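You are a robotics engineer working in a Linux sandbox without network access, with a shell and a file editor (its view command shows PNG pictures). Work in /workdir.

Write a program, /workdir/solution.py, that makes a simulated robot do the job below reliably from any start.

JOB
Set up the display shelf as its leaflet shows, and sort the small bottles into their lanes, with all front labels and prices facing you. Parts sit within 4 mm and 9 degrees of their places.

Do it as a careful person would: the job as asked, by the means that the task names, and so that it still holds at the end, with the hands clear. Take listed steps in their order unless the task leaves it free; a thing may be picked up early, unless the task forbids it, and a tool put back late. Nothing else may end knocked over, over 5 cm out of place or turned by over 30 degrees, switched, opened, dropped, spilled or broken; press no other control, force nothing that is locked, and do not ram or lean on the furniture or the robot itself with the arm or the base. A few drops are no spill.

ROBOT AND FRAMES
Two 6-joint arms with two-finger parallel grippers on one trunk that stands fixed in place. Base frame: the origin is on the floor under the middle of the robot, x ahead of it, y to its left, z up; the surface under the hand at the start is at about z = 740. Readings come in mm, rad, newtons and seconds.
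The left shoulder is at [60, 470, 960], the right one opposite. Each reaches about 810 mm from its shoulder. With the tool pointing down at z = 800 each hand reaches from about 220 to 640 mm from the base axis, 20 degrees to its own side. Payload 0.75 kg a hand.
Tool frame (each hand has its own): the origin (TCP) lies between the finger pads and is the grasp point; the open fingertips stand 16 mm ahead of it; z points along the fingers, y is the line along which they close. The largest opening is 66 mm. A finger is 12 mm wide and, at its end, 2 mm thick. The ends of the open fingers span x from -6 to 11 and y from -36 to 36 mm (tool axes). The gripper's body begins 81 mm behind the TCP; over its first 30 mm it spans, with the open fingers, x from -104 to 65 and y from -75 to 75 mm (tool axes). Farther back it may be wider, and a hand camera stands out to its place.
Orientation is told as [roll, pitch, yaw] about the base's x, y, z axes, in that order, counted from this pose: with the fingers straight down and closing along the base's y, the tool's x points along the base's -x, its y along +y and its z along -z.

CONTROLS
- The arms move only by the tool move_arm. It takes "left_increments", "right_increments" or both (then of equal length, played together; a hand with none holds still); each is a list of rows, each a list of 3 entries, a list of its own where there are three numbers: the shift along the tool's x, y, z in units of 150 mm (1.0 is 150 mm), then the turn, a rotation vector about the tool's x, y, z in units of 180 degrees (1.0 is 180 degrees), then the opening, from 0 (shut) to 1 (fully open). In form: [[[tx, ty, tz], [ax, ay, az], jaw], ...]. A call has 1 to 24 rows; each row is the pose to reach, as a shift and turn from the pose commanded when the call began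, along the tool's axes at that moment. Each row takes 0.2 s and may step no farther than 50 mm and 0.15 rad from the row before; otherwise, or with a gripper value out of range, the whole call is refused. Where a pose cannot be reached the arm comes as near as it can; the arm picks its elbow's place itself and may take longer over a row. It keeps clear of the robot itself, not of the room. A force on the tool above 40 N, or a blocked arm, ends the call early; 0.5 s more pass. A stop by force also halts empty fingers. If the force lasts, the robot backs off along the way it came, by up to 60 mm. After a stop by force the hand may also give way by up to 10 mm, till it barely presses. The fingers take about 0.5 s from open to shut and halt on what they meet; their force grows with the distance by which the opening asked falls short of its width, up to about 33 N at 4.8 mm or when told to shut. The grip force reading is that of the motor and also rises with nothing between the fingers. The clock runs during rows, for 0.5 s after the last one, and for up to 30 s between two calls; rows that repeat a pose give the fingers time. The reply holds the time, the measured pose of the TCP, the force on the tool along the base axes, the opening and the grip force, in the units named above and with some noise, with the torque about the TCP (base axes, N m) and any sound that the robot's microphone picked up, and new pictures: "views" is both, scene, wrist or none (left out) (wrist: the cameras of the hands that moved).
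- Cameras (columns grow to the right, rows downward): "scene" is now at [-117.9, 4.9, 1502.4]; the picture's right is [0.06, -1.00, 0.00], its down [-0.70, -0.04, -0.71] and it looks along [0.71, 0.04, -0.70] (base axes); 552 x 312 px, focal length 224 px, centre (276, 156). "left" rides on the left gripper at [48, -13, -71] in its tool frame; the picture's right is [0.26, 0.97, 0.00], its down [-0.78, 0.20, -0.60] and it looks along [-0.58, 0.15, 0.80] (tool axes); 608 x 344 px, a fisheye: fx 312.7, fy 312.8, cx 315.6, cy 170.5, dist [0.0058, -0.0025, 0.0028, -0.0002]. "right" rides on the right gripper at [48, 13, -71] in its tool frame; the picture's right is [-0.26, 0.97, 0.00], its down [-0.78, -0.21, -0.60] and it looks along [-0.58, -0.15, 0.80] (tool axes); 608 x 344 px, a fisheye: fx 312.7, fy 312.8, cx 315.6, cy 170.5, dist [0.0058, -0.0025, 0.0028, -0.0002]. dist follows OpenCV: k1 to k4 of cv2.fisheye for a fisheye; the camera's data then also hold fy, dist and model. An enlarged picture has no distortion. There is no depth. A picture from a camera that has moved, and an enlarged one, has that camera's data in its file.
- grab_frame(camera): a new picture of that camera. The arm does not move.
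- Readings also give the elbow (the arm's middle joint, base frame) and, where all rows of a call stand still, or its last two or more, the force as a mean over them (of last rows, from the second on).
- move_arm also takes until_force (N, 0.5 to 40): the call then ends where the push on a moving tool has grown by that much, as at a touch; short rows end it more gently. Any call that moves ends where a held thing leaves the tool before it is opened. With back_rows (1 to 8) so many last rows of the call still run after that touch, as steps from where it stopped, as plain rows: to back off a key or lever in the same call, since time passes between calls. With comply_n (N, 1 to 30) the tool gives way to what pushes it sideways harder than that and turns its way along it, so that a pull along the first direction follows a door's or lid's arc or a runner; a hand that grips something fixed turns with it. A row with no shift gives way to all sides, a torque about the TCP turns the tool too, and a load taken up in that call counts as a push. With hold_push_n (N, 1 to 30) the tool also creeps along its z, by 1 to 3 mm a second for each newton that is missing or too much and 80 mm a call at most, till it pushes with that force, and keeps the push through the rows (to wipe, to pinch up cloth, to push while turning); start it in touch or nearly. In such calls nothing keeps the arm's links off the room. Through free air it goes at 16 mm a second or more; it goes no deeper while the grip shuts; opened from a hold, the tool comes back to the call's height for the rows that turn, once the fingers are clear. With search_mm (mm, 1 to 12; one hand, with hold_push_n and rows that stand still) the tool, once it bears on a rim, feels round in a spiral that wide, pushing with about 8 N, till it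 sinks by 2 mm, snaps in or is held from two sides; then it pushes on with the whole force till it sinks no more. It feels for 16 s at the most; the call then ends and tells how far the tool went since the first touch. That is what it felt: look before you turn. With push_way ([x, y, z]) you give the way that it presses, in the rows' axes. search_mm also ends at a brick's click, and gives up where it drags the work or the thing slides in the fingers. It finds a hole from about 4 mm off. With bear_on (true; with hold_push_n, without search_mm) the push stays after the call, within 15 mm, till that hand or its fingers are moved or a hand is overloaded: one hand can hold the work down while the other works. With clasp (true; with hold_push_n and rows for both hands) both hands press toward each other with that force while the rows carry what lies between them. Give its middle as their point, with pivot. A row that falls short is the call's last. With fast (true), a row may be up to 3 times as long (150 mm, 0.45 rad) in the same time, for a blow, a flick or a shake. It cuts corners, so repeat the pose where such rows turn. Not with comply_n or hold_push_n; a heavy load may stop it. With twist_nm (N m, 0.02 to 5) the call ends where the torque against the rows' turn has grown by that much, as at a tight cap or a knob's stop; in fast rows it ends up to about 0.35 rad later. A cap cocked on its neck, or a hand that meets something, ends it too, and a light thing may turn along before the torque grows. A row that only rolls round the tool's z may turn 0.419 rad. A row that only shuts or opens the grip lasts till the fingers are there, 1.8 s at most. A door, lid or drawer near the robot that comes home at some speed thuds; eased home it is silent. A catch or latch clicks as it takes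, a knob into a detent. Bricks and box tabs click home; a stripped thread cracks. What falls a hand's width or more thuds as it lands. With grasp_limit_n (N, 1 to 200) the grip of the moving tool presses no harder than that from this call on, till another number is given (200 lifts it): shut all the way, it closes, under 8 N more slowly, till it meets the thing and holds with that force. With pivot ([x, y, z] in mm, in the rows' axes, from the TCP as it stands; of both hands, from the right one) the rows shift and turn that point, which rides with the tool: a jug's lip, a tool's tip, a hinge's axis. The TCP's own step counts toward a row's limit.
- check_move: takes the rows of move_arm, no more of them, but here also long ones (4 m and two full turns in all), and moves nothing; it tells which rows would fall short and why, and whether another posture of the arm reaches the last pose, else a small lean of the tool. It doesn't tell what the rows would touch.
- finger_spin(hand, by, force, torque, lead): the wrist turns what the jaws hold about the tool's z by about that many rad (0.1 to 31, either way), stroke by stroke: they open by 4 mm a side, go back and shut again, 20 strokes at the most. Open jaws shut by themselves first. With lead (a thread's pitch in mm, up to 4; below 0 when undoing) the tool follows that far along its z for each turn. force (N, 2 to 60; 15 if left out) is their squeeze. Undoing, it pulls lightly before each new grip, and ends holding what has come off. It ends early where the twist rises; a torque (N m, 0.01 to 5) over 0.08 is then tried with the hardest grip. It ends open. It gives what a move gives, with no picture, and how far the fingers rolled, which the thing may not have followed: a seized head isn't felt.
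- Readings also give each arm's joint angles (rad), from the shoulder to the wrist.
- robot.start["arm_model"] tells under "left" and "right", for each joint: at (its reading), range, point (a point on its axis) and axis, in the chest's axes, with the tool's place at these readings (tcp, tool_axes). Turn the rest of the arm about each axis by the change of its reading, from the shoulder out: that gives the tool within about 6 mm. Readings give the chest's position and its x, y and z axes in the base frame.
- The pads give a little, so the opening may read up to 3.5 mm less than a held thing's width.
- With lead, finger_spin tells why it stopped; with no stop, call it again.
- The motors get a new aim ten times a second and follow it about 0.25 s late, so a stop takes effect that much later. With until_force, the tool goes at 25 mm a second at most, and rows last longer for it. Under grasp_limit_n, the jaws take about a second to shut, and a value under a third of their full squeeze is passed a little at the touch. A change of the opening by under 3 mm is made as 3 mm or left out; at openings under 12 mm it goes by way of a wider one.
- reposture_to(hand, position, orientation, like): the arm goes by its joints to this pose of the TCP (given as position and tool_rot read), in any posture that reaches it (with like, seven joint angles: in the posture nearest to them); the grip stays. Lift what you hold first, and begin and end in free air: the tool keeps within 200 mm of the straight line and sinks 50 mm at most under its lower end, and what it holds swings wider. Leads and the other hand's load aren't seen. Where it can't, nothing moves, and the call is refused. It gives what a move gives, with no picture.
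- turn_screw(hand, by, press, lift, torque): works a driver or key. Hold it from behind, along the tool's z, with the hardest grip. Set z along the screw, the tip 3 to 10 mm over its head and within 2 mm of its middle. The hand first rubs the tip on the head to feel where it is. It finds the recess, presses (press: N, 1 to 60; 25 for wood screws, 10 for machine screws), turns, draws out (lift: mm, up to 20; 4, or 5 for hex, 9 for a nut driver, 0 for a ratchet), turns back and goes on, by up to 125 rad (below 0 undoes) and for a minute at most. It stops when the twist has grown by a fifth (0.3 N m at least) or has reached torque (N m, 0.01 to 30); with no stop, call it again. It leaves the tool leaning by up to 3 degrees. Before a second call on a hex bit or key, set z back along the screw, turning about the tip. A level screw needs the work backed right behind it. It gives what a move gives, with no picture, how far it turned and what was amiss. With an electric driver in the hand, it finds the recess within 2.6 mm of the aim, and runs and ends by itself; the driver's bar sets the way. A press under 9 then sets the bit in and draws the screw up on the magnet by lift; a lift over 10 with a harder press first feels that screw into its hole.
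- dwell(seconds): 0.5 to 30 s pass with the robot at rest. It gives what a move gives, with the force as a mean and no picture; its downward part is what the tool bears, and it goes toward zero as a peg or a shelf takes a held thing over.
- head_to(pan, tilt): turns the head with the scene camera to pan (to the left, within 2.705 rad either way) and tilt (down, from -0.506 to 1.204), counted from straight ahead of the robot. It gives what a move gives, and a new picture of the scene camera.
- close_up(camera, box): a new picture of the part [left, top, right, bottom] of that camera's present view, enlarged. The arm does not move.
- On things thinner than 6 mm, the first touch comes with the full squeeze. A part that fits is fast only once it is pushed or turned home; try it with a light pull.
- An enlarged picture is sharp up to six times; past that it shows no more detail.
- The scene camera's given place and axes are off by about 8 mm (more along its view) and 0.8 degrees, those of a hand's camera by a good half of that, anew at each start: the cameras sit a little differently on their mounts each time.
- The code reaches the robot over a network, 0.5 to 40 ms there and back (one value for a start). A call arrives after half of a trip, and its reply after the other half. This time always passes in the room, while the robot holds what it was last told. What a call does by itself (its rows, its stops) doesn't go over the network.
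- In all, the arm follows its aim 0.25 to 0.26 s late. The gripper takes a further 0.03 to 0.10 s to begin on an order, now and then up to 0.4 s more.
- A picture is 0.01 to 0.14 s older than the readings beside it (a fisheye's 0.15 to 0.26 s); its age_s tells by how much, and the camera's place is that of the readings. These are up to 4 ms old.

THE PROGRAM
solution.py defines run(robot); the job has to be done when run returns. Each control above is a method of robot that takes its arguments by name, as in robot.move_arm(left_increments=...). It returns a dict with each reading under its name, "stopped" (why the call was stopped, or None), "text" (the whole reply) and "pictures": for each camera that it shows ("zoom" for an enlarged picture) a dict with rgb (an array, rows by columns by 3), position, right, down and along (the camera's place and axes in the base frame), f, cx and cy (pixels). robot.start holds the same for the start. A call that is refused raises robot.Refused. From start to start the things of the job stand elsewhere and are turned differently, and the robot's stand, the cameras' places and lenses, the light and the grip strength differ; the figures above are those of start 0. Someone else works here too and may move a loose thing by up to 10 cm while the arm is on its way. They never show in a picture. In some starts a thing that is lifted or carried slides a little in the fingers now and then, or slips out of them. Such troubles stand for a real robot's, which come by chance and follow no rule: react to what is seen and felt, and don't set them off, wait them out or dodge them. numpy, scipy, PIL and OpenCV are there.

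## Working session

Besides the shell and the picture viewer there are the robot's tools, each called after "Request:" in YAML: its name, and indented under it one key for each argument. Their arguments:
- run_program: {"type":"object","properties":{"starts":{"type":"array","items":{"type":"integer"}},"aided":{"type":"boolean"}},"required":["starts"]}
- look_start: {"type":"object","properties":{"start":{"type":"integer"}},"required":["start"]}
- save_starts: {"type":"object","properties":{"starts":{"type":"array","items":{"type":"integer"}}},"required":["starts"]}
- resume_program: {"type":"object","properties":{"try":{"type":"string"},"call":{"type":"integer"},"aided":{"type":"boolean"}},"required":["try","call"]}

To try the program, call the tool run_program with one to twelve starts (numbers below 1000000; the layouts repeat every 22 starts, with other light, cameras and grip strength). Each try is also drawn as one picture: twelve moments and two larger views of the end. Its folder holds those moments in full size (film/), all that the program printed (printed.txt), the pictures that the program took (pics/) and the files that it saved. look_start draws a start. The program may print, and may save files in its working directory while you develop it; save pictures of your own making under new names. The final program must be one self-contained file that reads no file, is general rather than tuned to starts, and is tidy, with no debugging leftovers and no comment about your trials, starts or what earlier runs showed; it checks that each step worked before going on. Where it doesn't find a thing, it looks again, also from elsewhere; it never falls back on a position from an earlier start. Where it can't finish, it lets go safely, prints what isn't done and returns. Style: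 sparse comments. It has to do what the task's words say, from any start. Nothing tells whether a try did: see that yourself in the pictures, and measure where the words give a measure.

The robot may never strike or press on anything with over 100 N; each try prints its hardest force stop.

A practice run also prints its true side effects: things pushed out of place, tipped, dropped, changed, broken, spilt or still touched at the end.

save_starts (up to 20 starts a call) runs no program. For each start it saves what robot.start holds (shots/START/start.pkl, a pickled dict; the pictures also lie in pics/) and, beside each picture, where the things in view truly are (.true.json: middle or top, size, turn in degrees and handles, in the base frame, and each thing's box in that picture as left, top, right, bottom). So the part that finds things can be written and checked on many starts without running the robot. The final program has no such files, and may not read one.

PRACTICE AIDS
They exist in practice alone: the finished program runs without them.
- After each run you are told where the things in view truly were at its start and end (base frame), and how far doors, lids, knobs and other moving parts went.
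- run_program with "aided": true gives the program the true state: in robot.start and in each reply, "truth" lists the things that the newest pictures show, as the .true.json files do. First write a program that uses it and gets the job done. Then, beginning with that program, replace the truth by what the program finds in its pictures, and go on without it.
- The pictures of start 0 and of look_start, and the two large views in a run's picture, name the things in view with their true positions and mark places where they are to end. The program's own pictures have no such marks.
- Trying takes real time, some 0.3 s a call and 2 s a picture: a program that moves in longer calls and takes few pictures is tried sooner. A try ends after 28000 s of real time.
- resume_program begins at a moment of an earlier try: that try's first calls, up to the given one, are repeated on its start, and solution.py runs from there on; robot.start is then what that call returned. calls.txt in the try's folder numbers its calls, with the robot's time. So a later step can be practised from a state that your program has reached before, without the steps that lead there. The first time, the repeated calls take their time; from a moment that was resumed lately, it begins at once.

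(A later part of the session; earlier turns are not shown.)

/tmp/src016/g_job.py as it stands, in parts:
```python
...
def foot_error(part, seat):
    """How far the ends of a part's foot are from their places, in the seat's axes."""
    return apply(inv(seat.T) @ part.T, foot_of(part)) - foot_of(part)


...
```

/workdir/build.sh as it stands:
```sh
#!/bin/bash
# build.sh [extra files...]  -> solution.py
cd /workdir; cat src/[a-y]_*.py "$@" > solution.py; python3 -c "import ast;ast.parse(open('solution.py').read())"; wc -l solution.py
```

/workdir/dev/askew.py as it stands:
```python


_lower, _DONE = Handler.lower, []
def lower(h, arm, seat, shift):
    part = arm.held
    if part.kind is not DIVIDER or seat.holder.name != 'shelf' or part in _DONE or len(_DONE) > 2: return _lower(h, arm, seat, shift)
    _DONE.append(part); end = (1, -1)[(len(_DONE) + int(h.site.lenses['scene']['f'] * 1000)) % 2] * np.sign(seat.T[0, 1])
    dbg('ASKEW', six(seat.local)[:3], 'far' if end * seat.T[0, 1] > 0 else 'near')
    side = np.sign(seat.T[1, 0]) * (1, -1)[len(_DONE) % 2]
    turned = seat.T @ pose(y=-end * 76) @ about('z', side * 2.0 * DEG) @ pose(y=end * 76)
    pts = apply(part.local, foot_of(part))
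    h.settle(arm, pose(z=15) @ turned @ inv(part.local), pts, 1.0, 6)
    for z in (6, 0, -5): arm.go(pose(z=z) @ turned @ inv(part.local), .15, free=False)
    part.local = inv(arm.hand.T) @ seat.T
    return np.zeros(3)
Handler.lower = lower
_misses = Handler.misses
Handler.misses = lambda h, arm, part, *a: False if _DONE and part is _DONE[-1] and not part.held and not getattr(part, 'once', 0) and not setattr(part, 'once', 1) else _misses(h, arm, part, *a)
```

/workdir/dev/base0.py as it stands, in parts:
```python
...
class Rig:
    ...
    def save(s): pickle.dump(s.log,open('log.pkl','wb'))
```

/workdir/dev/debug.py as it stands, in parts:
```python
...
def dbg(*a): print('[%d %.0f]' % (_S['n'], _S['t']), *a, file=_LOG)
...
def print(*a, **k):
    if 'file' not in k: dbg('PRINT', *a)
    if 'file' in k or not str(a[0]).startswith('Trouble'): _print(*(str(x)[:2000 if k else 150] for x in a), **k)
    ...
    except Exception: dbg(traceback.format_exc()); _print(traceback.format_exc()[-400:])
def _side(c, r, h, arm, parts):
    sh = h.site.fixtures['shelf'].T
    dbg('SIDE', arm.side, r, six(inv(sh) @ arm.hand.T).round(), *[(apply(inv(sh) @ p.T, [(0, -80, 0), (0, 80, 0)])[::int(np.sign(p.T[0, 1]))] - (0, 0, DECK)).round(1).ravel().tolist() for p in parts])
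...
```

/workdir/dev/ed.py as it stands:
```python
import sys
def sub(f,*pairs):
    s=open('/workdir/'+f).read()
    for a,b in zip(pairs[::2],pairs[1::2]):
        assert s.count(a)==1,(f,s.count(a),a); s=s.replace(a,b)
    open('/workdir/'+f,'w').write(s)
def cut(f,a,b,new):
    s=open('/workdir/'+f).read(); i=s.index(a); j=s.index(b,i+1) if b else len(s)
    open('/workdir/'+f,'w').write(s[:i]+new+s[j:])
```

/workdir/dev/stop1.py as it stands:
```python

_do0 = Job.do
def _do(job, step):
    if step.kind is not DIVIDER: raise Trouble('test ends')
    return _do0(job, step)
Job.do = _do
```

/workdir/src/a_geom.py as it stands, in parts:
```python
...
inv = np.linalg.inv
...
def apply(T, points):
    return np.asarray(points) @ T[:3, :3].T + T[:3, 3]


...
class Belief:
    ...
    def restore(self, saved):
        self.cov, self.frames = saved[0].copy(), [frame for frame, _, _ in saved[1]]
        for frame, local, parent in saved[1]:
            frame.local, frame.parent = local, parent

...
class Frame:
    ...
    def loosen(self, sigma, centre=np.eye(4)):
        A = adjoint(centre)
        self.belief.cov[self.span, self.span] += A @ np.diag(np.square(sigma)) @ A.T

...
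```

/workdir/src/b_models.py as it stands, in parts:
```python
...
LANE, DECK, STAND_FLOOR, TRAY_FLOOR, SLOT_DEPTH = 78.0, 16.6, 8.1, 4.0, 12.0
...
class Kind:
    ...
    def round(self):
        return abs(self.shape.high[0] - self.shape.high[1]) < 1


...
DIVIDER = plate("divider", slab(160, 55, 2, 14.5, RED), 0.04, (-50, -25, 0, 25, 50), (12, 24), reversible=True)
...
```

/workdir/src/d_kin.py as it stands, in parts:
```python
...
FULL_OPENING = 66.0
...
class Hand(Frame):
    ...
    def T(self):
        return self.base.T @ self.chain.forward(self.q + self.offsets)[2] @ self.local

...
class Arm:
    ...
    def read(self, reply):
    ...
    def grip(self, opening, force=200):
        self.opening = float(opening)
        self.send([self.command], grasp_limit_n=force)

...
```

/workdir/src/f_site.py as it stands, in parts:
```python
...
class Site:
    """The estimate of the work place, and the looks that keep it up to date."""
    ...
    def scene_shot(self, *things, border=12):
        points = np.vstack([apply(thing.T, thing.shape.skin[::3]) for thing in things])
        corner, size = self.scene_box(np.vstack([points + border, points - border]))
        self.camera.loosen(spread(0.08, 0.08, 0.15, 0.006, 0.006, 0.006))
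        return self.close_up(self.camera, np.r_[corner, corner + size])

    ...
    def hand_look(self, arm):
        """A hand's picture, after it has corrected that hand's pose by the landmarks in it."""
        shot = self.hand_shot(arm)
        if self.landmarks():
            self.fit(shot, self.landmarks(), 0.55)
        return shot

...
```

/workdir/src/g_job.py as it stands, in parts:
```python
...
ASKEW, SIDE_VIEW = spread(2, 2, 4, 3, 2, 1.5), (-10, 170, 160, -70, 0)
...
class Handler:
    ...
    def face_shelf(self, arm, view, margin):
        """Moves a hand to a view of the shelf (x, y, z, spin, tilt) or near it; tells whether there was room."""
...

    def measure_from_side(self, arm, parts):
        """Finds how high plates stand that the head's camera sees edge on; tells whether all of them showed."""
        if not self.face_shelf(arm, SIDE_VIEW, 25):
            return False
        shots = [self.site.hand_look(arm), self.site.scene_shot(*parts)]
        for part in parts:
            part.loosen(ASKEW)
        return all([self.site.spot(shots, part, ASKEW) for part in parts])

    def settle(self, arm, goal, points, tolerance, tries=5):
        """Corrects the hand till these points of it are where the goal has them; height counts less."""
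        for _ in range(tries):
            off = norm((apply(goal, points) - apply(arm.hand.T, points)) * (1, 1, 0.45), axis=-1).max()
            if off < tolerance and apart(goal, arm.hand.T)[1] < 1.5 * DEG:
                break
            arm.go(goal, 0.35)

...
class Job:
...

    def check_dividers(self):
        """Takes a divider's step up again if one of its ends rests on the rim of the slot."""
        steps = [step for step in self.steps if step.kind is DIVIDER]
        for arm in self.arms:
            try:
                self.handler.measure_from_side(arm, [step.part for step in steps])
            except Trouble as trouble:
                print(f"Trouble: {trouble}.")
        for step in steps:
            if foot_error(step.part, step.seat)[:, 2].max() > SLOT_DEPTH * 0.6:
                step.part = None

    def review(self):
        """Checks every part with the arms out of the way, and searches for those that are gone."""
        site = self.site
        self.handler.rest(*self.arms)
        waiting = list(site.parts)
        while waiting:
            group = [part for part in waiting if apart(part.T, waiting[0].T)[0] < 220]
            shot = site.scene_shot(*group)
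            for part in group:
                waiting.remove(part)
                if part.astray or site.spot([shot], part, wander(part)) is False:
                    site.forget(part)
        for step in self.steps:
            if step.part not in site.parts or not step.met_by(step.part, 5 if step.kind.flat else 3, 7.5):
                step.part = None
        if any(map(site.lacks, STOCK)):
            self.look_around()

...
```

View /workdir/m.png

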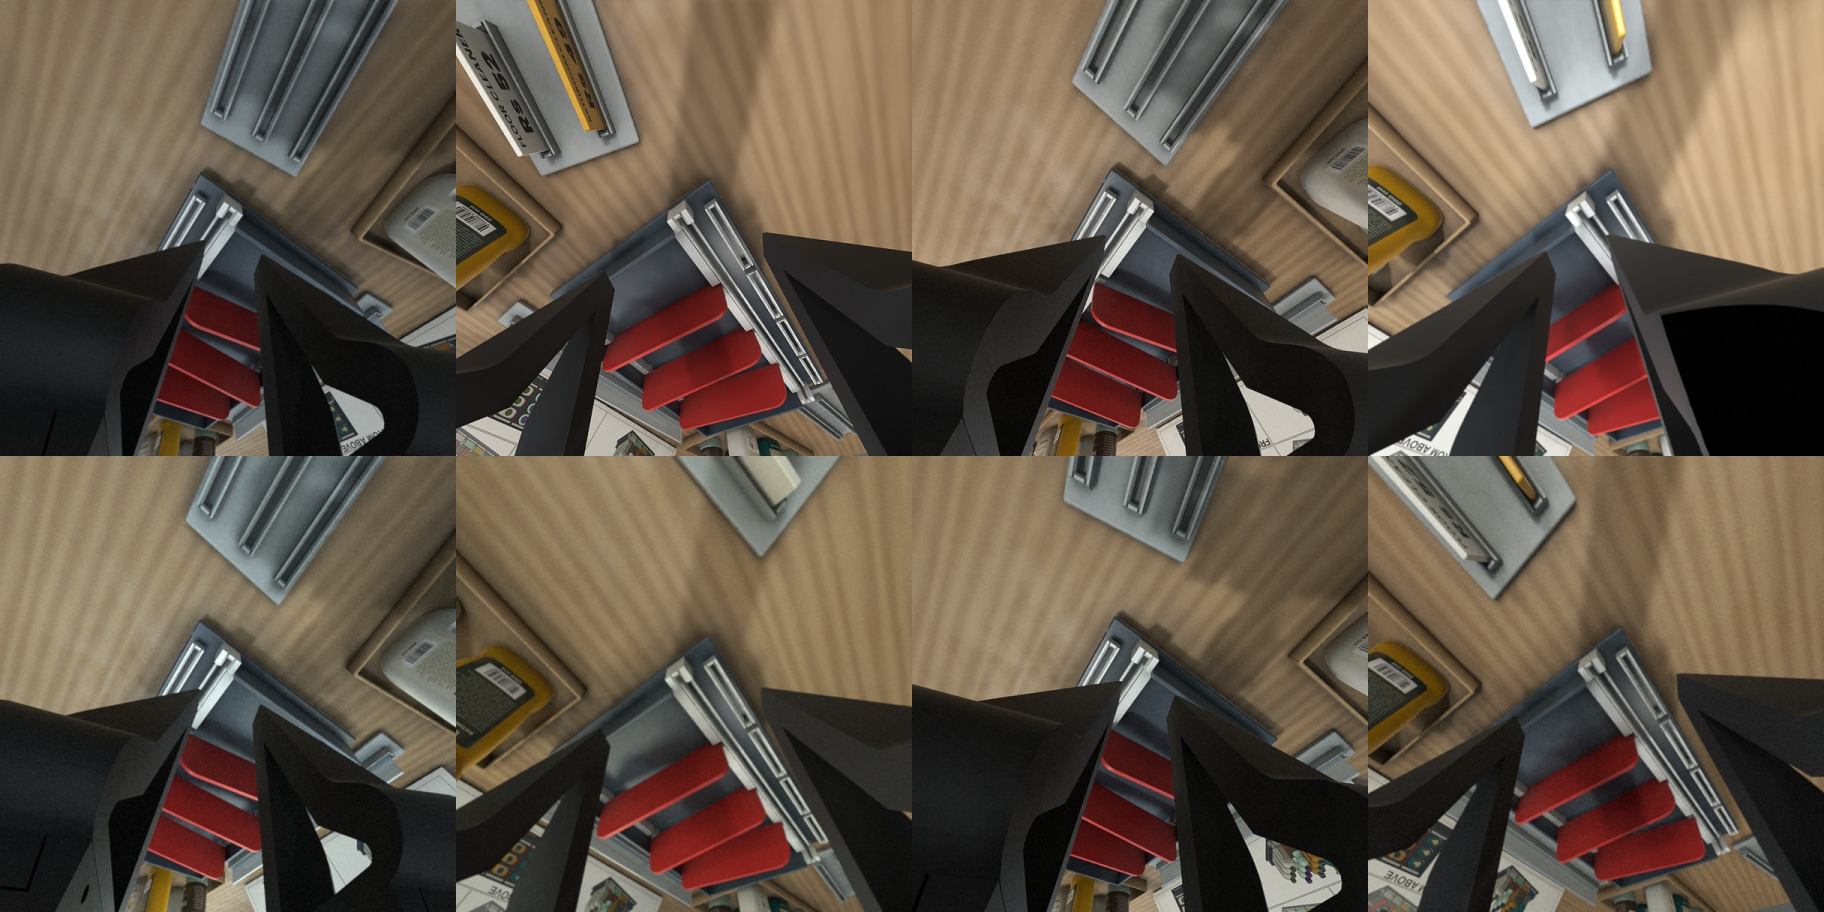

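```bash
cd /workdir/dev && python3 - <<'EOF'
from ed import sub, cut
cut('src/g_job.py', '    def measure_from_side(', '    def settle(self', '''    def side_shots(self, parts):
        """Pictures of parts on the shelf: from the side, by the first hand that gets there, and from the head."""
        for arm in self.arms:
            try:
                arm.grip(FULL_OPENING)
                if self.face_shelf(arm, SIDE_VIEW, 25):
                    return [self.site.hand_look(arm), self.site.scene_shot(*parts)]
            except Trouble as trouble:
                print(f"Trouble: {trouble}.")
        return []

''')
cut('src/g_job.py', '    def check_dividers(', '    def review(self', '''    def check_dividers(self):
        """A divider with an end on the rim of its slot is to be set again. That only shows from the side."""
        site, steps = self.site, [step for step in self.steps if step.kind is DIVIDER]
        shots = self.handler.side_shots([step.part for step in steps])
        for step in steps:
            part, before = step.part, site.belief.save()
            part.loosen(ASKEW)
            if site.spot(shots, part, ASKEW) and foot_error(part, step.seat)[:, 2].max() > 0.6 * SLOT_DEPTH:
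                step.part = None
            else:
                site.belief.restore(before)

''')
s=open('debug.py').read(); s=s[:s.index('def _side(')]+'''_spot = Site.spot
def spot(s, shots, part, wider, *a):
    r = _spot(s, shots, part, wider, *a)
    if wider is ASKEW: dbg('SIDE', [x.camera.name for x in shots], r, (apply(inv(s.fixtures['shelf'].T) @ part.T, [(0, -80, 0), (0, 80, 0)])[::int(np.sign(part.T[0, 1]))] - (0, 0, DECK)).round(1).ravel().tolist())
    return r
Site.spot = spot
'''
open('debug.py','w').write(s)
EOF
cd /workdir; sed -n '/^class Arm/,$p' src/d_kin.py | head -230; diff src069/g_job.py src/g_job.py
```

```text
class Arm:
    """Moves a hand's true pose along straight lines, making up for the soft joints' sag and friction."""
    # For each joint, the command less the reading: a bias, by the way it last turned, and for a N m of load.
    LAG = np.array([[0, -14, -5, 0, -1, 0], [3, 12, 8, 3, 4, 3], [-7, -7, -7, -30, -55, -55]]).T / 1000
    LAG_SPREAD = np.array([6 * [5], 6 * [3], [4, 4, 4, 20, 35, 35]]).T / 1000
    JOINT_STEPS = np.array([0.1, 0.08, 0.08, 0.14, 0.14, 0.14])

    def __init__(self, robot, side, belief):
        start, model = robot.start, robot.start["arm_model"][side]
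        self.robot, self.side, self.chain = robot, side, Chain(model)
        self.shoulder = pose(*np.add(model["point"][1], np.round(start["chest position"])))
        self.hand = Hand(belief, self.chain, self.shoulder)
        self.held, self.picks, self.width, self.opening = None, [], np.inf, FULL_OPENING
        self.read(start)
        self.command = self.reading
        self.camera = Frame(belief, inv(self.reading) @ camera_pose(start["pictures"][side]),
                            spread(3, 3, 6, 0.35, 0.35, 0.35), self.hand, name=side)
        self.rest = pose(250, np.sign(self.shoulder[1, 3]) * 540, 1080) @ DOWN
        self.lag, self.lag_cov = self.LAG.copy(), np.array([np.diag(sigma ** 2) for sigma in self.LAG_SPREAD])
        self.way = np.zeros(6)

    def read(self, reply):
        turn = Rotation.from_euler("xyz", reply[self.side + "_tool_rot"]).as_rotvec()
        self.reading = pose(*reply[self.side + "_position"], turn=turn) @ DOWN
        if abs(reply[self.side + "_grip_width"] - self.width) > 0.05:
            self.width = reply[self.side + "_grip_width"]
            self.hand.shape = finger_shape(self.width)
        q = self.chain.inverse((inv(self.shoulder) @ self.reading)[None])[0]
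        self.hand.follow(q, self.load(q))
        self.hand.signs[4] = np.copysign(1, reply[self.side + "_joint angles"][5])

    def load(self, q):
        """The held thing's torque on each joint, in N m."""
        if self.held is None:
            return np.zeros(6)
        _, _, tool, screws = self.chain.forward(q)
        weight = np.array([0, 0, -0.00981 * self.held.kind.mass])
        middle = apply(tool @ self.held.local, (0, 0, 0.42 * self.held.shape.high[2]))
        return screws @ np.r_[weight, np.cross(middle, weight)]

    def bodies(self):
        upper, fore, _, _ = self.chain.forward(self.hand.q)
        return [(PALM, self.hand.T), (LINK, self.shoulder @ upper), (LINK, self.shoulder @ fore)]

    def solve(self, poses):
        """The joint readings for these true poses, and the least room that they leave to a joint's limit."""
        tools, offsets = inv(self.hand.base.T) @ poses @ inv(self.hand.local), self.hand.offsets
        q = self.chain.inverse(tools, LEAST_BEND + offsets[2]) - offsets
        return q, (np.minimum(q - self.chain.low, self.chain.high - q) * (1, 1, 0.4, 1, 1, 1)).min(1)

    def call(self, name, **arguments):
        try:
            reply = getattr(self.robot, name)(**arguments)
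        except self.robot.Refused as refusal:
            raise Trouble(f"the {self.side} arm refused a move: {refusal}") from None
        self.read(reply)
        if reply["stopped"] or "out of reach" in reply["text"]:
            self.command = self.holding(self.hand.q)
            if name == "move_arm":
                self.anchor()
            raise Trouble(f"the {self.side} arm stopped: {reply['stopped'] or 'out of reach'}")

    def send(self, commands, **options):
        rows, last = [], self.command
        for command in commands:
            distance, angle = apart(last, command)
            count = int(max(distance / 48, angle / 0.145)) + 1
            rows, last = rows + list(between(last, command, np.arange(1, count + 1) / count)), command
        for first in range(0, len(rows), 24):
            steps = inv(self.command) @ rows[first:first + 24]
            increments = [[(step[:3, 3] / 150).tolist(), (turn_of(step) / np.pi).tolist(), self.opening / FULL_OPENING]
                          for step in steps]
            self.call("move_arm", **{self.side + "_increments": increments}, **options)
            self.command = rows[first:first + 24][-1]

    def go(self, goal, pace=1.0, free=True):
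        """One eased straight move, slow where a joint has to turn much. In free air it teaches the joints' lag."""
        start, before, shares = self.hand.T, self.hand.q, np.linspace(0, 1, 31)
        distance, angle = apart(start, goal)
        turns = np.abs(np.diff(self.solve(between(start, goal, shares))[0], axis=0)) / self.JOINT_STEPS
        least = max(distance / 38, angle / 0.125, 0.001) / pace / len(turns)
        spans = np.cumsum(np.r_[0, np.maximum(turns.max(1).clip(0, 3), least)])
        span = spans[-1]
        if span > 19 and distance + 130 * angle > 30:
            self.go(between(start, goal, [0.5])[0], pace, free)
            return self.go(goal, pace, free)
        count = int(np.ceil(span + 3 if span > 3 else 2 * np.sqrt(3 * span))) + 1
        speeds = np.minimum(np.minimum(np.arange(count) + 0.7, np.arange(count)[::-1] + 0.1), 3)
        path, room = self.solve(between(start, goal, np.interp(np.cumsum(speeds) / speeds.sum(), spans / span, shares)))
        if room[-1] < -0.046:
            raise Trouble(f"the {self.side} arm cannot reach its aim")
        commands = []
        for q, step in zip(path, np.diff(path, axis=0, prepend=[before])):
            self.way = np.clip(self.way + step / 0.001, -1, 1)
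            commands.append(self.holding(q))
        self.send(commands)
        if free and (self.hand.T - goal)[2, 3] > 15:
            raise Trouble(f"the {self.side} hand has landed on something")
        if free:
            self.learn(path[-1].clip(self.chain.low, self.chain.high) - self.hand.q, np.abs(path[-1] - before).max())

    def holding(self, q):
        """The command under which the joints come to rest at these readings."""
        aim = q + self.lag[:, 0] + self.lag[:, 1] * self.way + self.lag[:, 2] * self.load(q)
        return self.shoulder @ self.chain.forward(np.clip(aim, self.chain.low, self.chain.high))[2]

    def learn(self, miss, travel):
        self.lag_cov += np.diag([0.0012 ** 2 + 0.003 ** 2 * min(travel, 1), 0.0003 ** 2, 0.0003 ** 2])
        row = np.c_[np.ones(6), self.way, self.load(self.hand.q)]
        cross = np.einsum("jab,jb->ja", self.lag_cov, row)
        gain = cross / ((cross * row).sum(1, keepdims=True) + 0.003 ** 2)
        self.lag += gain * np.clip(miss, -0.02, 0.02)[:, None]
        self.lag = self.lag.clip(self.LAG - 3 * self.LAG_SPREAD, self.LAG + 3 * self.LAG_SPREAD)
        self.lag_cov -= gain[:, :, None] * cross[:, None]

    def grip(self, opening, force=200):
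        self.opening = float(opening)
        self.send([self.command], grasp_limit_n=force)

    def squeeze(self, width, force=200):
        """Grips and tells whether a thing that wide is there. The fingers do not snap shut if it slips out."""
        self.grip(max(width - 6, 0), force)
        return self.opening + 0.8 < self.width < width + 5

    def anchor(self):
        """Commands the present pose outright, so that the increments count from a known pose again."""
        aim = self.holding(self.hand.q)
        self.call("reposture_to", hand=self.side, position=aim[:3, 3].tolist(),
                  orientation=Rotation.from_matrix((aim @ DOWN)[:3, :3]).as_euler("xyz").tolist(),
                  like=np.insert(self.hand.q, 2, 0).tolist())
        self.command = aim
5a6
> ASKEW, SIDE_VIEW = spread(2, 2, 4, 3, 2, 1.5), (-10, 170, 160, -70, 0)
101a103,118
>     def face_shelf(self, arm, view, margin):
>         """Moves a hand to a view of the shelf (x, y, z, spin, tilt) or near it; tells whether there was room."""
>         (x, y, z, spin, tilt), side = view, np.sign(arm.shoulder[1, 3])
>         goal = self.site.fixtures["shelf"].T @ pose(x, side * y, z) @ about("z", side * spin * DEG)
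>         goal = goal @ about("y", -tilt * DEG) @ DOWN
>         for _ in range(8):
>             if arm.solve(goal[None])[1][0] < 0.12:
>                 away = unit(goal[:3, 3] - arm.shoulder[:3, 3])
>                 goal[:3, :3] = pose(turn=np.cross(away, (0, 0, 0.12)))[:3, :3] @ goal[:3, :3]
>                 goal[:2, 3] -= 12 * away[:2]
>         goals = raised(goal, range(0, 100, 10))
>         free = Relief(self.site.things()).admits(arm, goals, arm.hand.shape.skin, margin)
>         if free.any():
>             self.travel(arm, goals[free.argmax()], (margin, margin - 8))
>         return free.any()
> 
104,105c121,122
<         site, side = self.site, np.sign(arm.shoulder[1, 3])
<         views = [(-70, 110, 190, 0, -5), (-10, 170, 160, -70, 0), (-60, 40, 150, 25, 0), (-70, 120, 110, -40, 25),
---
>         site, seen = self.site, 0
>         views = [(-70, 110, 190, 0, -5), SIDE_VIEW, (-60, 40, 150, 25, 0), (-70, 120, 110, -40, 25),
107,119c124,125
<         seen = 0
<         for x, y, z, spin, tilt in views:
<             goal = site.fixtures["shelf"].T @ pose(x, side * y, z) @ about("z", side * spin * DEG)
<             goal = goal @ about("y", -tilt * DEG) @ DOWN
<             for _ in range(8):
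<                 if arm.solve(goal[None])[1][0] < 0.12:
<                     away = unit(goal[:3, 3] - arm.shoulder[:3, 3])
<                     goal[:3, :3] = pose(turn=np.cross(away, (0, 0, 0.12)))[:3, :3] @ goal[:3, :3]
<                     goal[:2, 3] -= 12 * away[:2]
<             margin = 25 if seen else 45
<             goals = raised(goal, range(0, 100, 10))
<             free = Relief(site.things()).admits(arm, goals, arm.hand.shape.skin, margin)
<             if not free.any():
---
>         for view in views:
>             if not self.face_shelf(arm, view, 25 if seen else 45):
121d126
<             self.travel(arm, goals[free.argmax()], (margin, margin - 8))
129a135,145
>     def side_shots(self, parts):
>         """Pictures of parts on the shelf: from the side, by the first hand that gets there, and from the head."""
>         for arm in self.arms:
>             try:
>                 arm.grip(FULL_OPENING)
>                 if self.face_shelf(arm, SIDE_VIEW, 25):
>                     return [self.site.hand_look(arm), self.site.scene_shot(*parts)]
>             except Trouble as trouble:
>                 print(f"Trouble: {trouble}.")
>         return []
> 
399a416,417
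>                     if step.kind is DIVIDER:
>                         self.check_dividers()
537a556,567
> 
>     def check_dividers(self):
>         """A divider with an end on the rim of its slot is to be set again. That only shows from the side."""
>         site, steps = self.site, [step for step in self.steps if step.kind is DIVIDER]
>         shots = self.handler.side_shots([step.part for step in steps])
>         for step in steps:
>             part, before = step.part, site.belief.save()
>             part.loosen(ASKEW)
>             if site.spot(shots, part, ASKEW) and foot_error(part, step.seat)[:, 2].max() > 0.6 * SLOT_DEPTH:
>                 step.part = None
>             else:
>                 site.belief.restore(before)
```

```bash
cd /workdir && ./build.sh dev/debug.py dev/askew.py dev/stop1.py
```

```text
2607 solution.py
```

Request:
run_program:
  starts: [18,5,21]
  aided: true

```text
start 18: the program ran to its end; ended at 336 s after 275 calls; force stops 0; side effects: none; picture: runs/075_start18/film.png
truly, at the start (base frame, mm): lane divider middle [405.0, 449.0, 775.0], turned -116.0 degrees; lane divider middle [436.0, 435.0, 775.0], turned -116.0 degrees; lane divider middle [466.0, 420.0, 775.0], turned -116.0 degrees; front guard middle [692.0, 133.0, 768.0], turned -87.0 degrees; toilet cleaner ticket middle [457.0, -238.0, 771.0], turned -79.0 degrees; bathroom cleaner ticket middle [392.0, -153.0, 771.0], turned -79.0 degrees; bleach ticket middle [410.0, -247.0, 771.0], turned -79.0 degrees; floor cleaner ticket middle [439.0, -144.0, 771.0], turned -79.0 degrees; small bleach bottle middle [605.0, 563.0, 837.0], turned 50.0 degrees; small toilet cleaner bottle middle [604.0, 477.0, 829.0], turned -82.0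 degrees; small floor cleaner bottle middle [604.0, 387.0, 829.0], turned 82.0 degrees; small bathroom cleaner bottle middle [683.0, 563.0, 829.0], turned -104.0 degrees; small toilet cleaner bottle middle [683.0, 474.0, 829.0], turned 105.0 degrees; small bleach bottle middle [682.0, 387.0, 837.0], turned -160.0 degrees; small bathroom cleaner bottle middle [579.0, -134.0, 829.0], turned 101.0 degrees; small floor cleaner bottle middle [587.0, -221.0, 829.0], turned -95.0 degrees
truly, at the end (base frame, mm): lane divider middle [546.0, 115.0, 783.0], turned 0.0 degrees; lane divider middle [545.0, 193.0, 783.0], turned 0.0 degrees; lane divider middle [545.0, 37.0, 783.0], turned 0.0 degrees; front guard middle [692.0, 133.0, 768.0], turned -87.0 degrees; toilet cleaner ticket middle [457.0, -238.0, 771.0], turned -79.0 degrees; bathroom cleaner ticket middle [392.0, -153.0, 771.0], turned -79.0 degrees; bleach ticket middle [410.0, -247.0, 771.0], turned -79.0 degrees; floor cleaner ticket middle [439.0, -144.0, 771.0], turned -79.0 degrees; small bleach bottle middle [605.0, 563.0, 837.0], turned 50.0 degrees; small toilet cleaner bottle middle [604.0, 477.0, 829.0], turned -82.0 degrees; small floor cleaner bottle middle [604.0, 387.0, 829.0], turned 82.0 degrees; small bathroom cleaner bottle middle [683.0, 563.0, 829.0], turned -104.0 degrees; small toilet cleaner bottle middle [683.0, 474.0, 829.0], turned 105.0 degrees; small bleach bottle middle [682.0, 387.0, 837.0], turned -160.0 degrees; small bathroom cleaner bottle middle [579.0, -134.0, 829.0], turned 101.0 degrees; small floor cleaner bottle middle [587.0, -221.0, 829.0], turned -95.0 degrees
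Stopped: test ends.
Not done: the front guard in its slot, the toilet cleaner ticket at lane 1, the bathroom cleaner ticket at lane 2, the bleach ticket at lane 3, the fl

start 5: the program ran to its end; ended at 422 s after 344 calls; force stops 0; side effects: none; picture: runs/075_start5/film.png
truly, at the start (base frame, mm): lane divider middle [262.0, 341.0, 775.0], turned -87.0 degrees; lane divider middle [296.0, 342.0, 775.0], turned -87.0 degrees; lane divider middle [330.0, 344.0, 775.0], turned -87.0 degrees; front guard middle [643.0, 139.0, 768.0], turned -95.0 degrees; toilet cleaner ticket middle [396.0, -203.0, 771.0], turned -57.0 degrees; bathroom cleaner ticket middle [304.0, -148.0, 771.0], turned -57.0 degrees; bleach ticket middle [356.0, -229.0, 771.0], turned -57.0 degrees; floor cleaner ticket middle [345.0, -122.0, 771.0], turned -57.0 degrees; small bleach bottle middle [542.0, 573.0, 837.0], turned 42.0 degrees; small toilet cleaner bottle middle [529.0, 487.0, 829.0], turned -90.0 degrees; small floor cleaner bottle middle [517.0, 399.0, 829.0], turned 74.0 degrees; small bathroom cleaner bottle middle [619.0, 562.0, 829.0], turned -112.0 degrees; small toilet cleaner bottle middle [607.0, 474.0, 829.0], turned 97.0 degrees; small bleach bottle middle [594.0, 388.0, 837.0], turned -168.0 degrees; small bathroom cleaner bottle middle [527.0, -129.0, 829.0], turned 98.0 degrees; small floor cleaner bottle middle [530.0, -217.0, 829.0], turned -98.0 degrees
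truly, at the end (base frame, mm): lane divider middle [496.0, 192.0, 783.0], turned 180.0 degrees; lane divider middle [496.0, 115.0, 783.0], turned 180.0 degrees; lane divider middle [495.0, 37.0, 783.0], turned 180.0 degrees; front guard middle [643.0, 139.0, 768.0], turned -95.0 degrees; toilet cleaner ticket middle [396.0, -203.0, 771.0], turned -57.0 degrees; bathroom cleaner ticket middle [304.0, -148.0, 771.0], turned -57.0 degrees; bleach ticket middle [356.0, -229.0, 771.0], turned -57.0 degrees; floor cleaner ticket middle [345.0, -122.0, 771.0], turned -57.0 degrees; small bleach bottle middle [542.0, 573.0, 837.0], turned 42.0 degrees; small toilet cleaner bottle middle [529.0, 487.0, 829.0], turned -90.0 degrees; small floor cleaner bottle middle [517.0, 399.0, 829.0], turned 74.0 degrees; small bathroom cleaner bottle middle [619.0, 562.0, 829.0], turned -112.0 degrees; small toilet cleaner bottle middle [607.0, 474.0, 829.0], turned 97.0 degrees; small bleach bottle middle [594.0, 388.0, 837.0], turned -168.0 degrees; small bathroom cleaner bottle middle [527.0, -129.0, 829.0], turned 98.0 degrees; small floor cleaner bottle middle [530.0, -217.0, 829.0], turned -98.0 degrees
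Stopped: test ends.
Not done: the front guard in its slot, the toilet cleaner ticket at lane 1, the bathroom cleaner ticket at lane 2, the bleach ticket at lane 3, the fl

start 21: the program ran to its end; ended at 378 s after 300 calls; force stops 0; side effects: none; picture: runs/075_start21/film.png
truly, at the start (base frame, mm): lane divider middle [376.0, 331.0, 775.0], turned -96.0 degrees; lane divider middle [410.0, 328.0, 775.0], turned -96.0 degrees; lane divider middle [443.0, 324.0, 775.0], turned -96.0 degrees; front guard middle [635.0, 15.0, 768.0], turned -87.0 degrees; toilet cleaner ticket middle [355.0, -322.0, 771.0], turned -101.0 degrees; bathroom cleaner ticket middle [326.0, -219.0, 771.0], turned -101.0 degrees; bleach ticket middle [308.0, -313.0, 771.0], turned -101.0 degrees; floor cleaner ticket middle [373.0, -228.0, 771.0], turned -101.0 degrees; small bleach bottle middle [547.0, 441.0, 837.0], turned 50.0 degrees; small toilet cleaner bottle middle [547.0, 355.0, 829.0], turned -82.0 degrees; small floor cleaner bottle middle [547.0, 265.0, 829.0], turned 82.0 degrees; small bathroom cleaner bottle middle [625.0, 441.0, 829.0], turned -104.0 degrees; small toilet cleaner bottle middle [625.0, 352.0, 829.0], turned 105.0 degrees; small bleach bottle middle [625.0, 265.0, 837.0], turned -160.0 degrees; small bathroom cleaner bottle middle [526.0, -230.0, 829.0], turned 97.0 degrees; small floor cleaner bottle middle [529.0, -317.0, 829.0], turned -99.0 degrees
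truly, at the end (base frame, mm): lane divider middle [494.0, 93.0, 783.0], turned -180.0 degrees; lane divider middle [496.0, -62.0, 783.0], turned 0.0 degrees; lane divider middle [496.0, 15.0, 783.0], turned -180.0 degrees; front guard middle [635.0, 15.0, 768.0], turned -87.0 degrees; toilet cleaner ticket middle [355.0, -322.0, 771.0], turned -101.0 degrees; bathroom cleaner ticket middle [326.0, -219.0, 771.0], turned -101.0 degrees; bleach ticket middle [308.0, -313.0, 771.0], turned -101.0 degrees; floor cleaner ticket middle [373.0, -228.0, 771.0], turned -101.0 degrees; small bleach bottle middle [547.0, 441.0, 837.0], turned 50.0 degrees; small toilet cleaner bottle middle [547.0, 355.0, 829.0], turned -82.0 degrees; small floor cleaner bottle middle [547.0, 265.0, 829.0], turned 82.0 degrees; small bathroom cleaner bottle middle [625.0, 441.0, 829.0], turned -104.0 degrees; small toilet cleaner bottle middle [625.0, 352.0, 829.0], turned 105.0 degrees; small bleach bottle middle [625.0, 265.0, 837.0], turned -160.0 degrees; small bathroom cleaner bottle middle [526.0, -230.0, 829.0], turned 97.0 degrees; small floor cleaner bottle middle [529.0, -317.0, 829.0], turned -99.0 degrees
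Stopped: test ends.
Not done: the front guard in its slot, the toilet cleaner ticket at lane 1, the bathroom cleaner ticket at lane 2, the bleach ticket at lane 3, the fl
```

```bash
cd /workdir && for r in 18 5 21; do echo == $r; grep -E "REVIEW|PRINT|SIDE" runs/075_start$r/log.txt | sed 's/ None//g; s/shelf.*//; s/wall.*//' | cut -c1-160 | grep -v "Not done"; done; ./build.sh; awk 'length>120' solution.py | wc -l; python3 -m pyflakes solution.py 2>&1 | head; python3 -c "import ast;ast.parse(open('/workdir/solution.py').read())"; cp solution.py final076.py; cp -r src src076
```

```text
== 18
[174 226] SIDE ['left', 'scene'] True [4.8, -76.5, 12.9, 164.2, -78.6, -1.0]
[174 226] SIDE ['left', 'scene'] True [8.4, -0.7, -0.4, 168.0, 1.5, 11.5]
[174 226] SIDE ['left', 'scene'] True [6.1, 81.6, 11.9, 165.5, 77.1, -1.5]
[179 231] REVIEW 
[270 330] SIDE ['left', 'scene'] True [6.6, -77.7, 0.0, 166.6, -78.2, -0.6]
[270 330] SIDE ['left', 'scene'] True [6.9, 0.1, -0.2, 166.9, -0.4, -0.2]
[270 330] SIDE ['left', 'scene'] True [6.8, 77.6, -0.3, 166.8, 77.6, -0.5]
[275 335] REVIEW 1.8/2 0.2/0 0.5/0 
[275 335] PRINT Stopped: test ends.
== 5
[188 258] SIDE ['left', 'scene'] True [9.1, -88.3, 11.2, 169.1, -86.3, 11.1]
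[188 258] SIDE ['left', 'scene'] True [8.8, -0.9, -1.2, 168.1, -6.0, 12.3]
[188 258] SIDE ['left', 'scene'] True [6.1, 80.6, 12.1, 165.6, 77.3, -0.8]
[194 263] REVIEW 
[338 416] SIDE ['left', 'scene'] True [7.3, -79.2, -0.6, 167.3, -79.0, -0.4]
[338 416] SIDE ['left', 'scene'] True [8.7, -0.6, -0.8, 168.7, -0.5, -0.2]
[338 416] SIDE ['left', 'scene'] True [8.8, 77.5, -0.7, 168.8, 77.4, -0.4]
[344 422] REVIEW 0.7/0 1.2/0 1.0/0 
[344 422] PRINT Stopped: test ends.
== 21
[183 239] SIDE ['left', 'scene'] True [8.0, -77.4, -0.2, 167.5, -81.2, 11.6]
[183 239] SIDE ['left', 'scene'] True [9.3, -0.6, -0.6, 168.6, -7.5, 12.5]
[183 239] SIDE ['left', 'scene'] True [6.6, 69.8, 12.3, 165.8, 77.7, -0.6]
[189 245] REVIEW 
[294 371] SIDE ['left', 'scene'] True [7.6, -77.7, -0.0, 167.6, -77.7, -0.9]
[294 371] SIDE ['left', 'scene'] True [8.6, -1.0, -0.5, 168.6, -1.4, -0.6]
[294 371] SIDE ['left', 'scene'] True [6.9, 77.6, -0.6, 166.8, 77.7, -0.3]
[300 377] REVIEW 0.3/0 1.6/0 0.5/0 
[300 377] PRINT Stopped: test ends.
2497 solution.py
0
python3.13: No module named pyflakes
```

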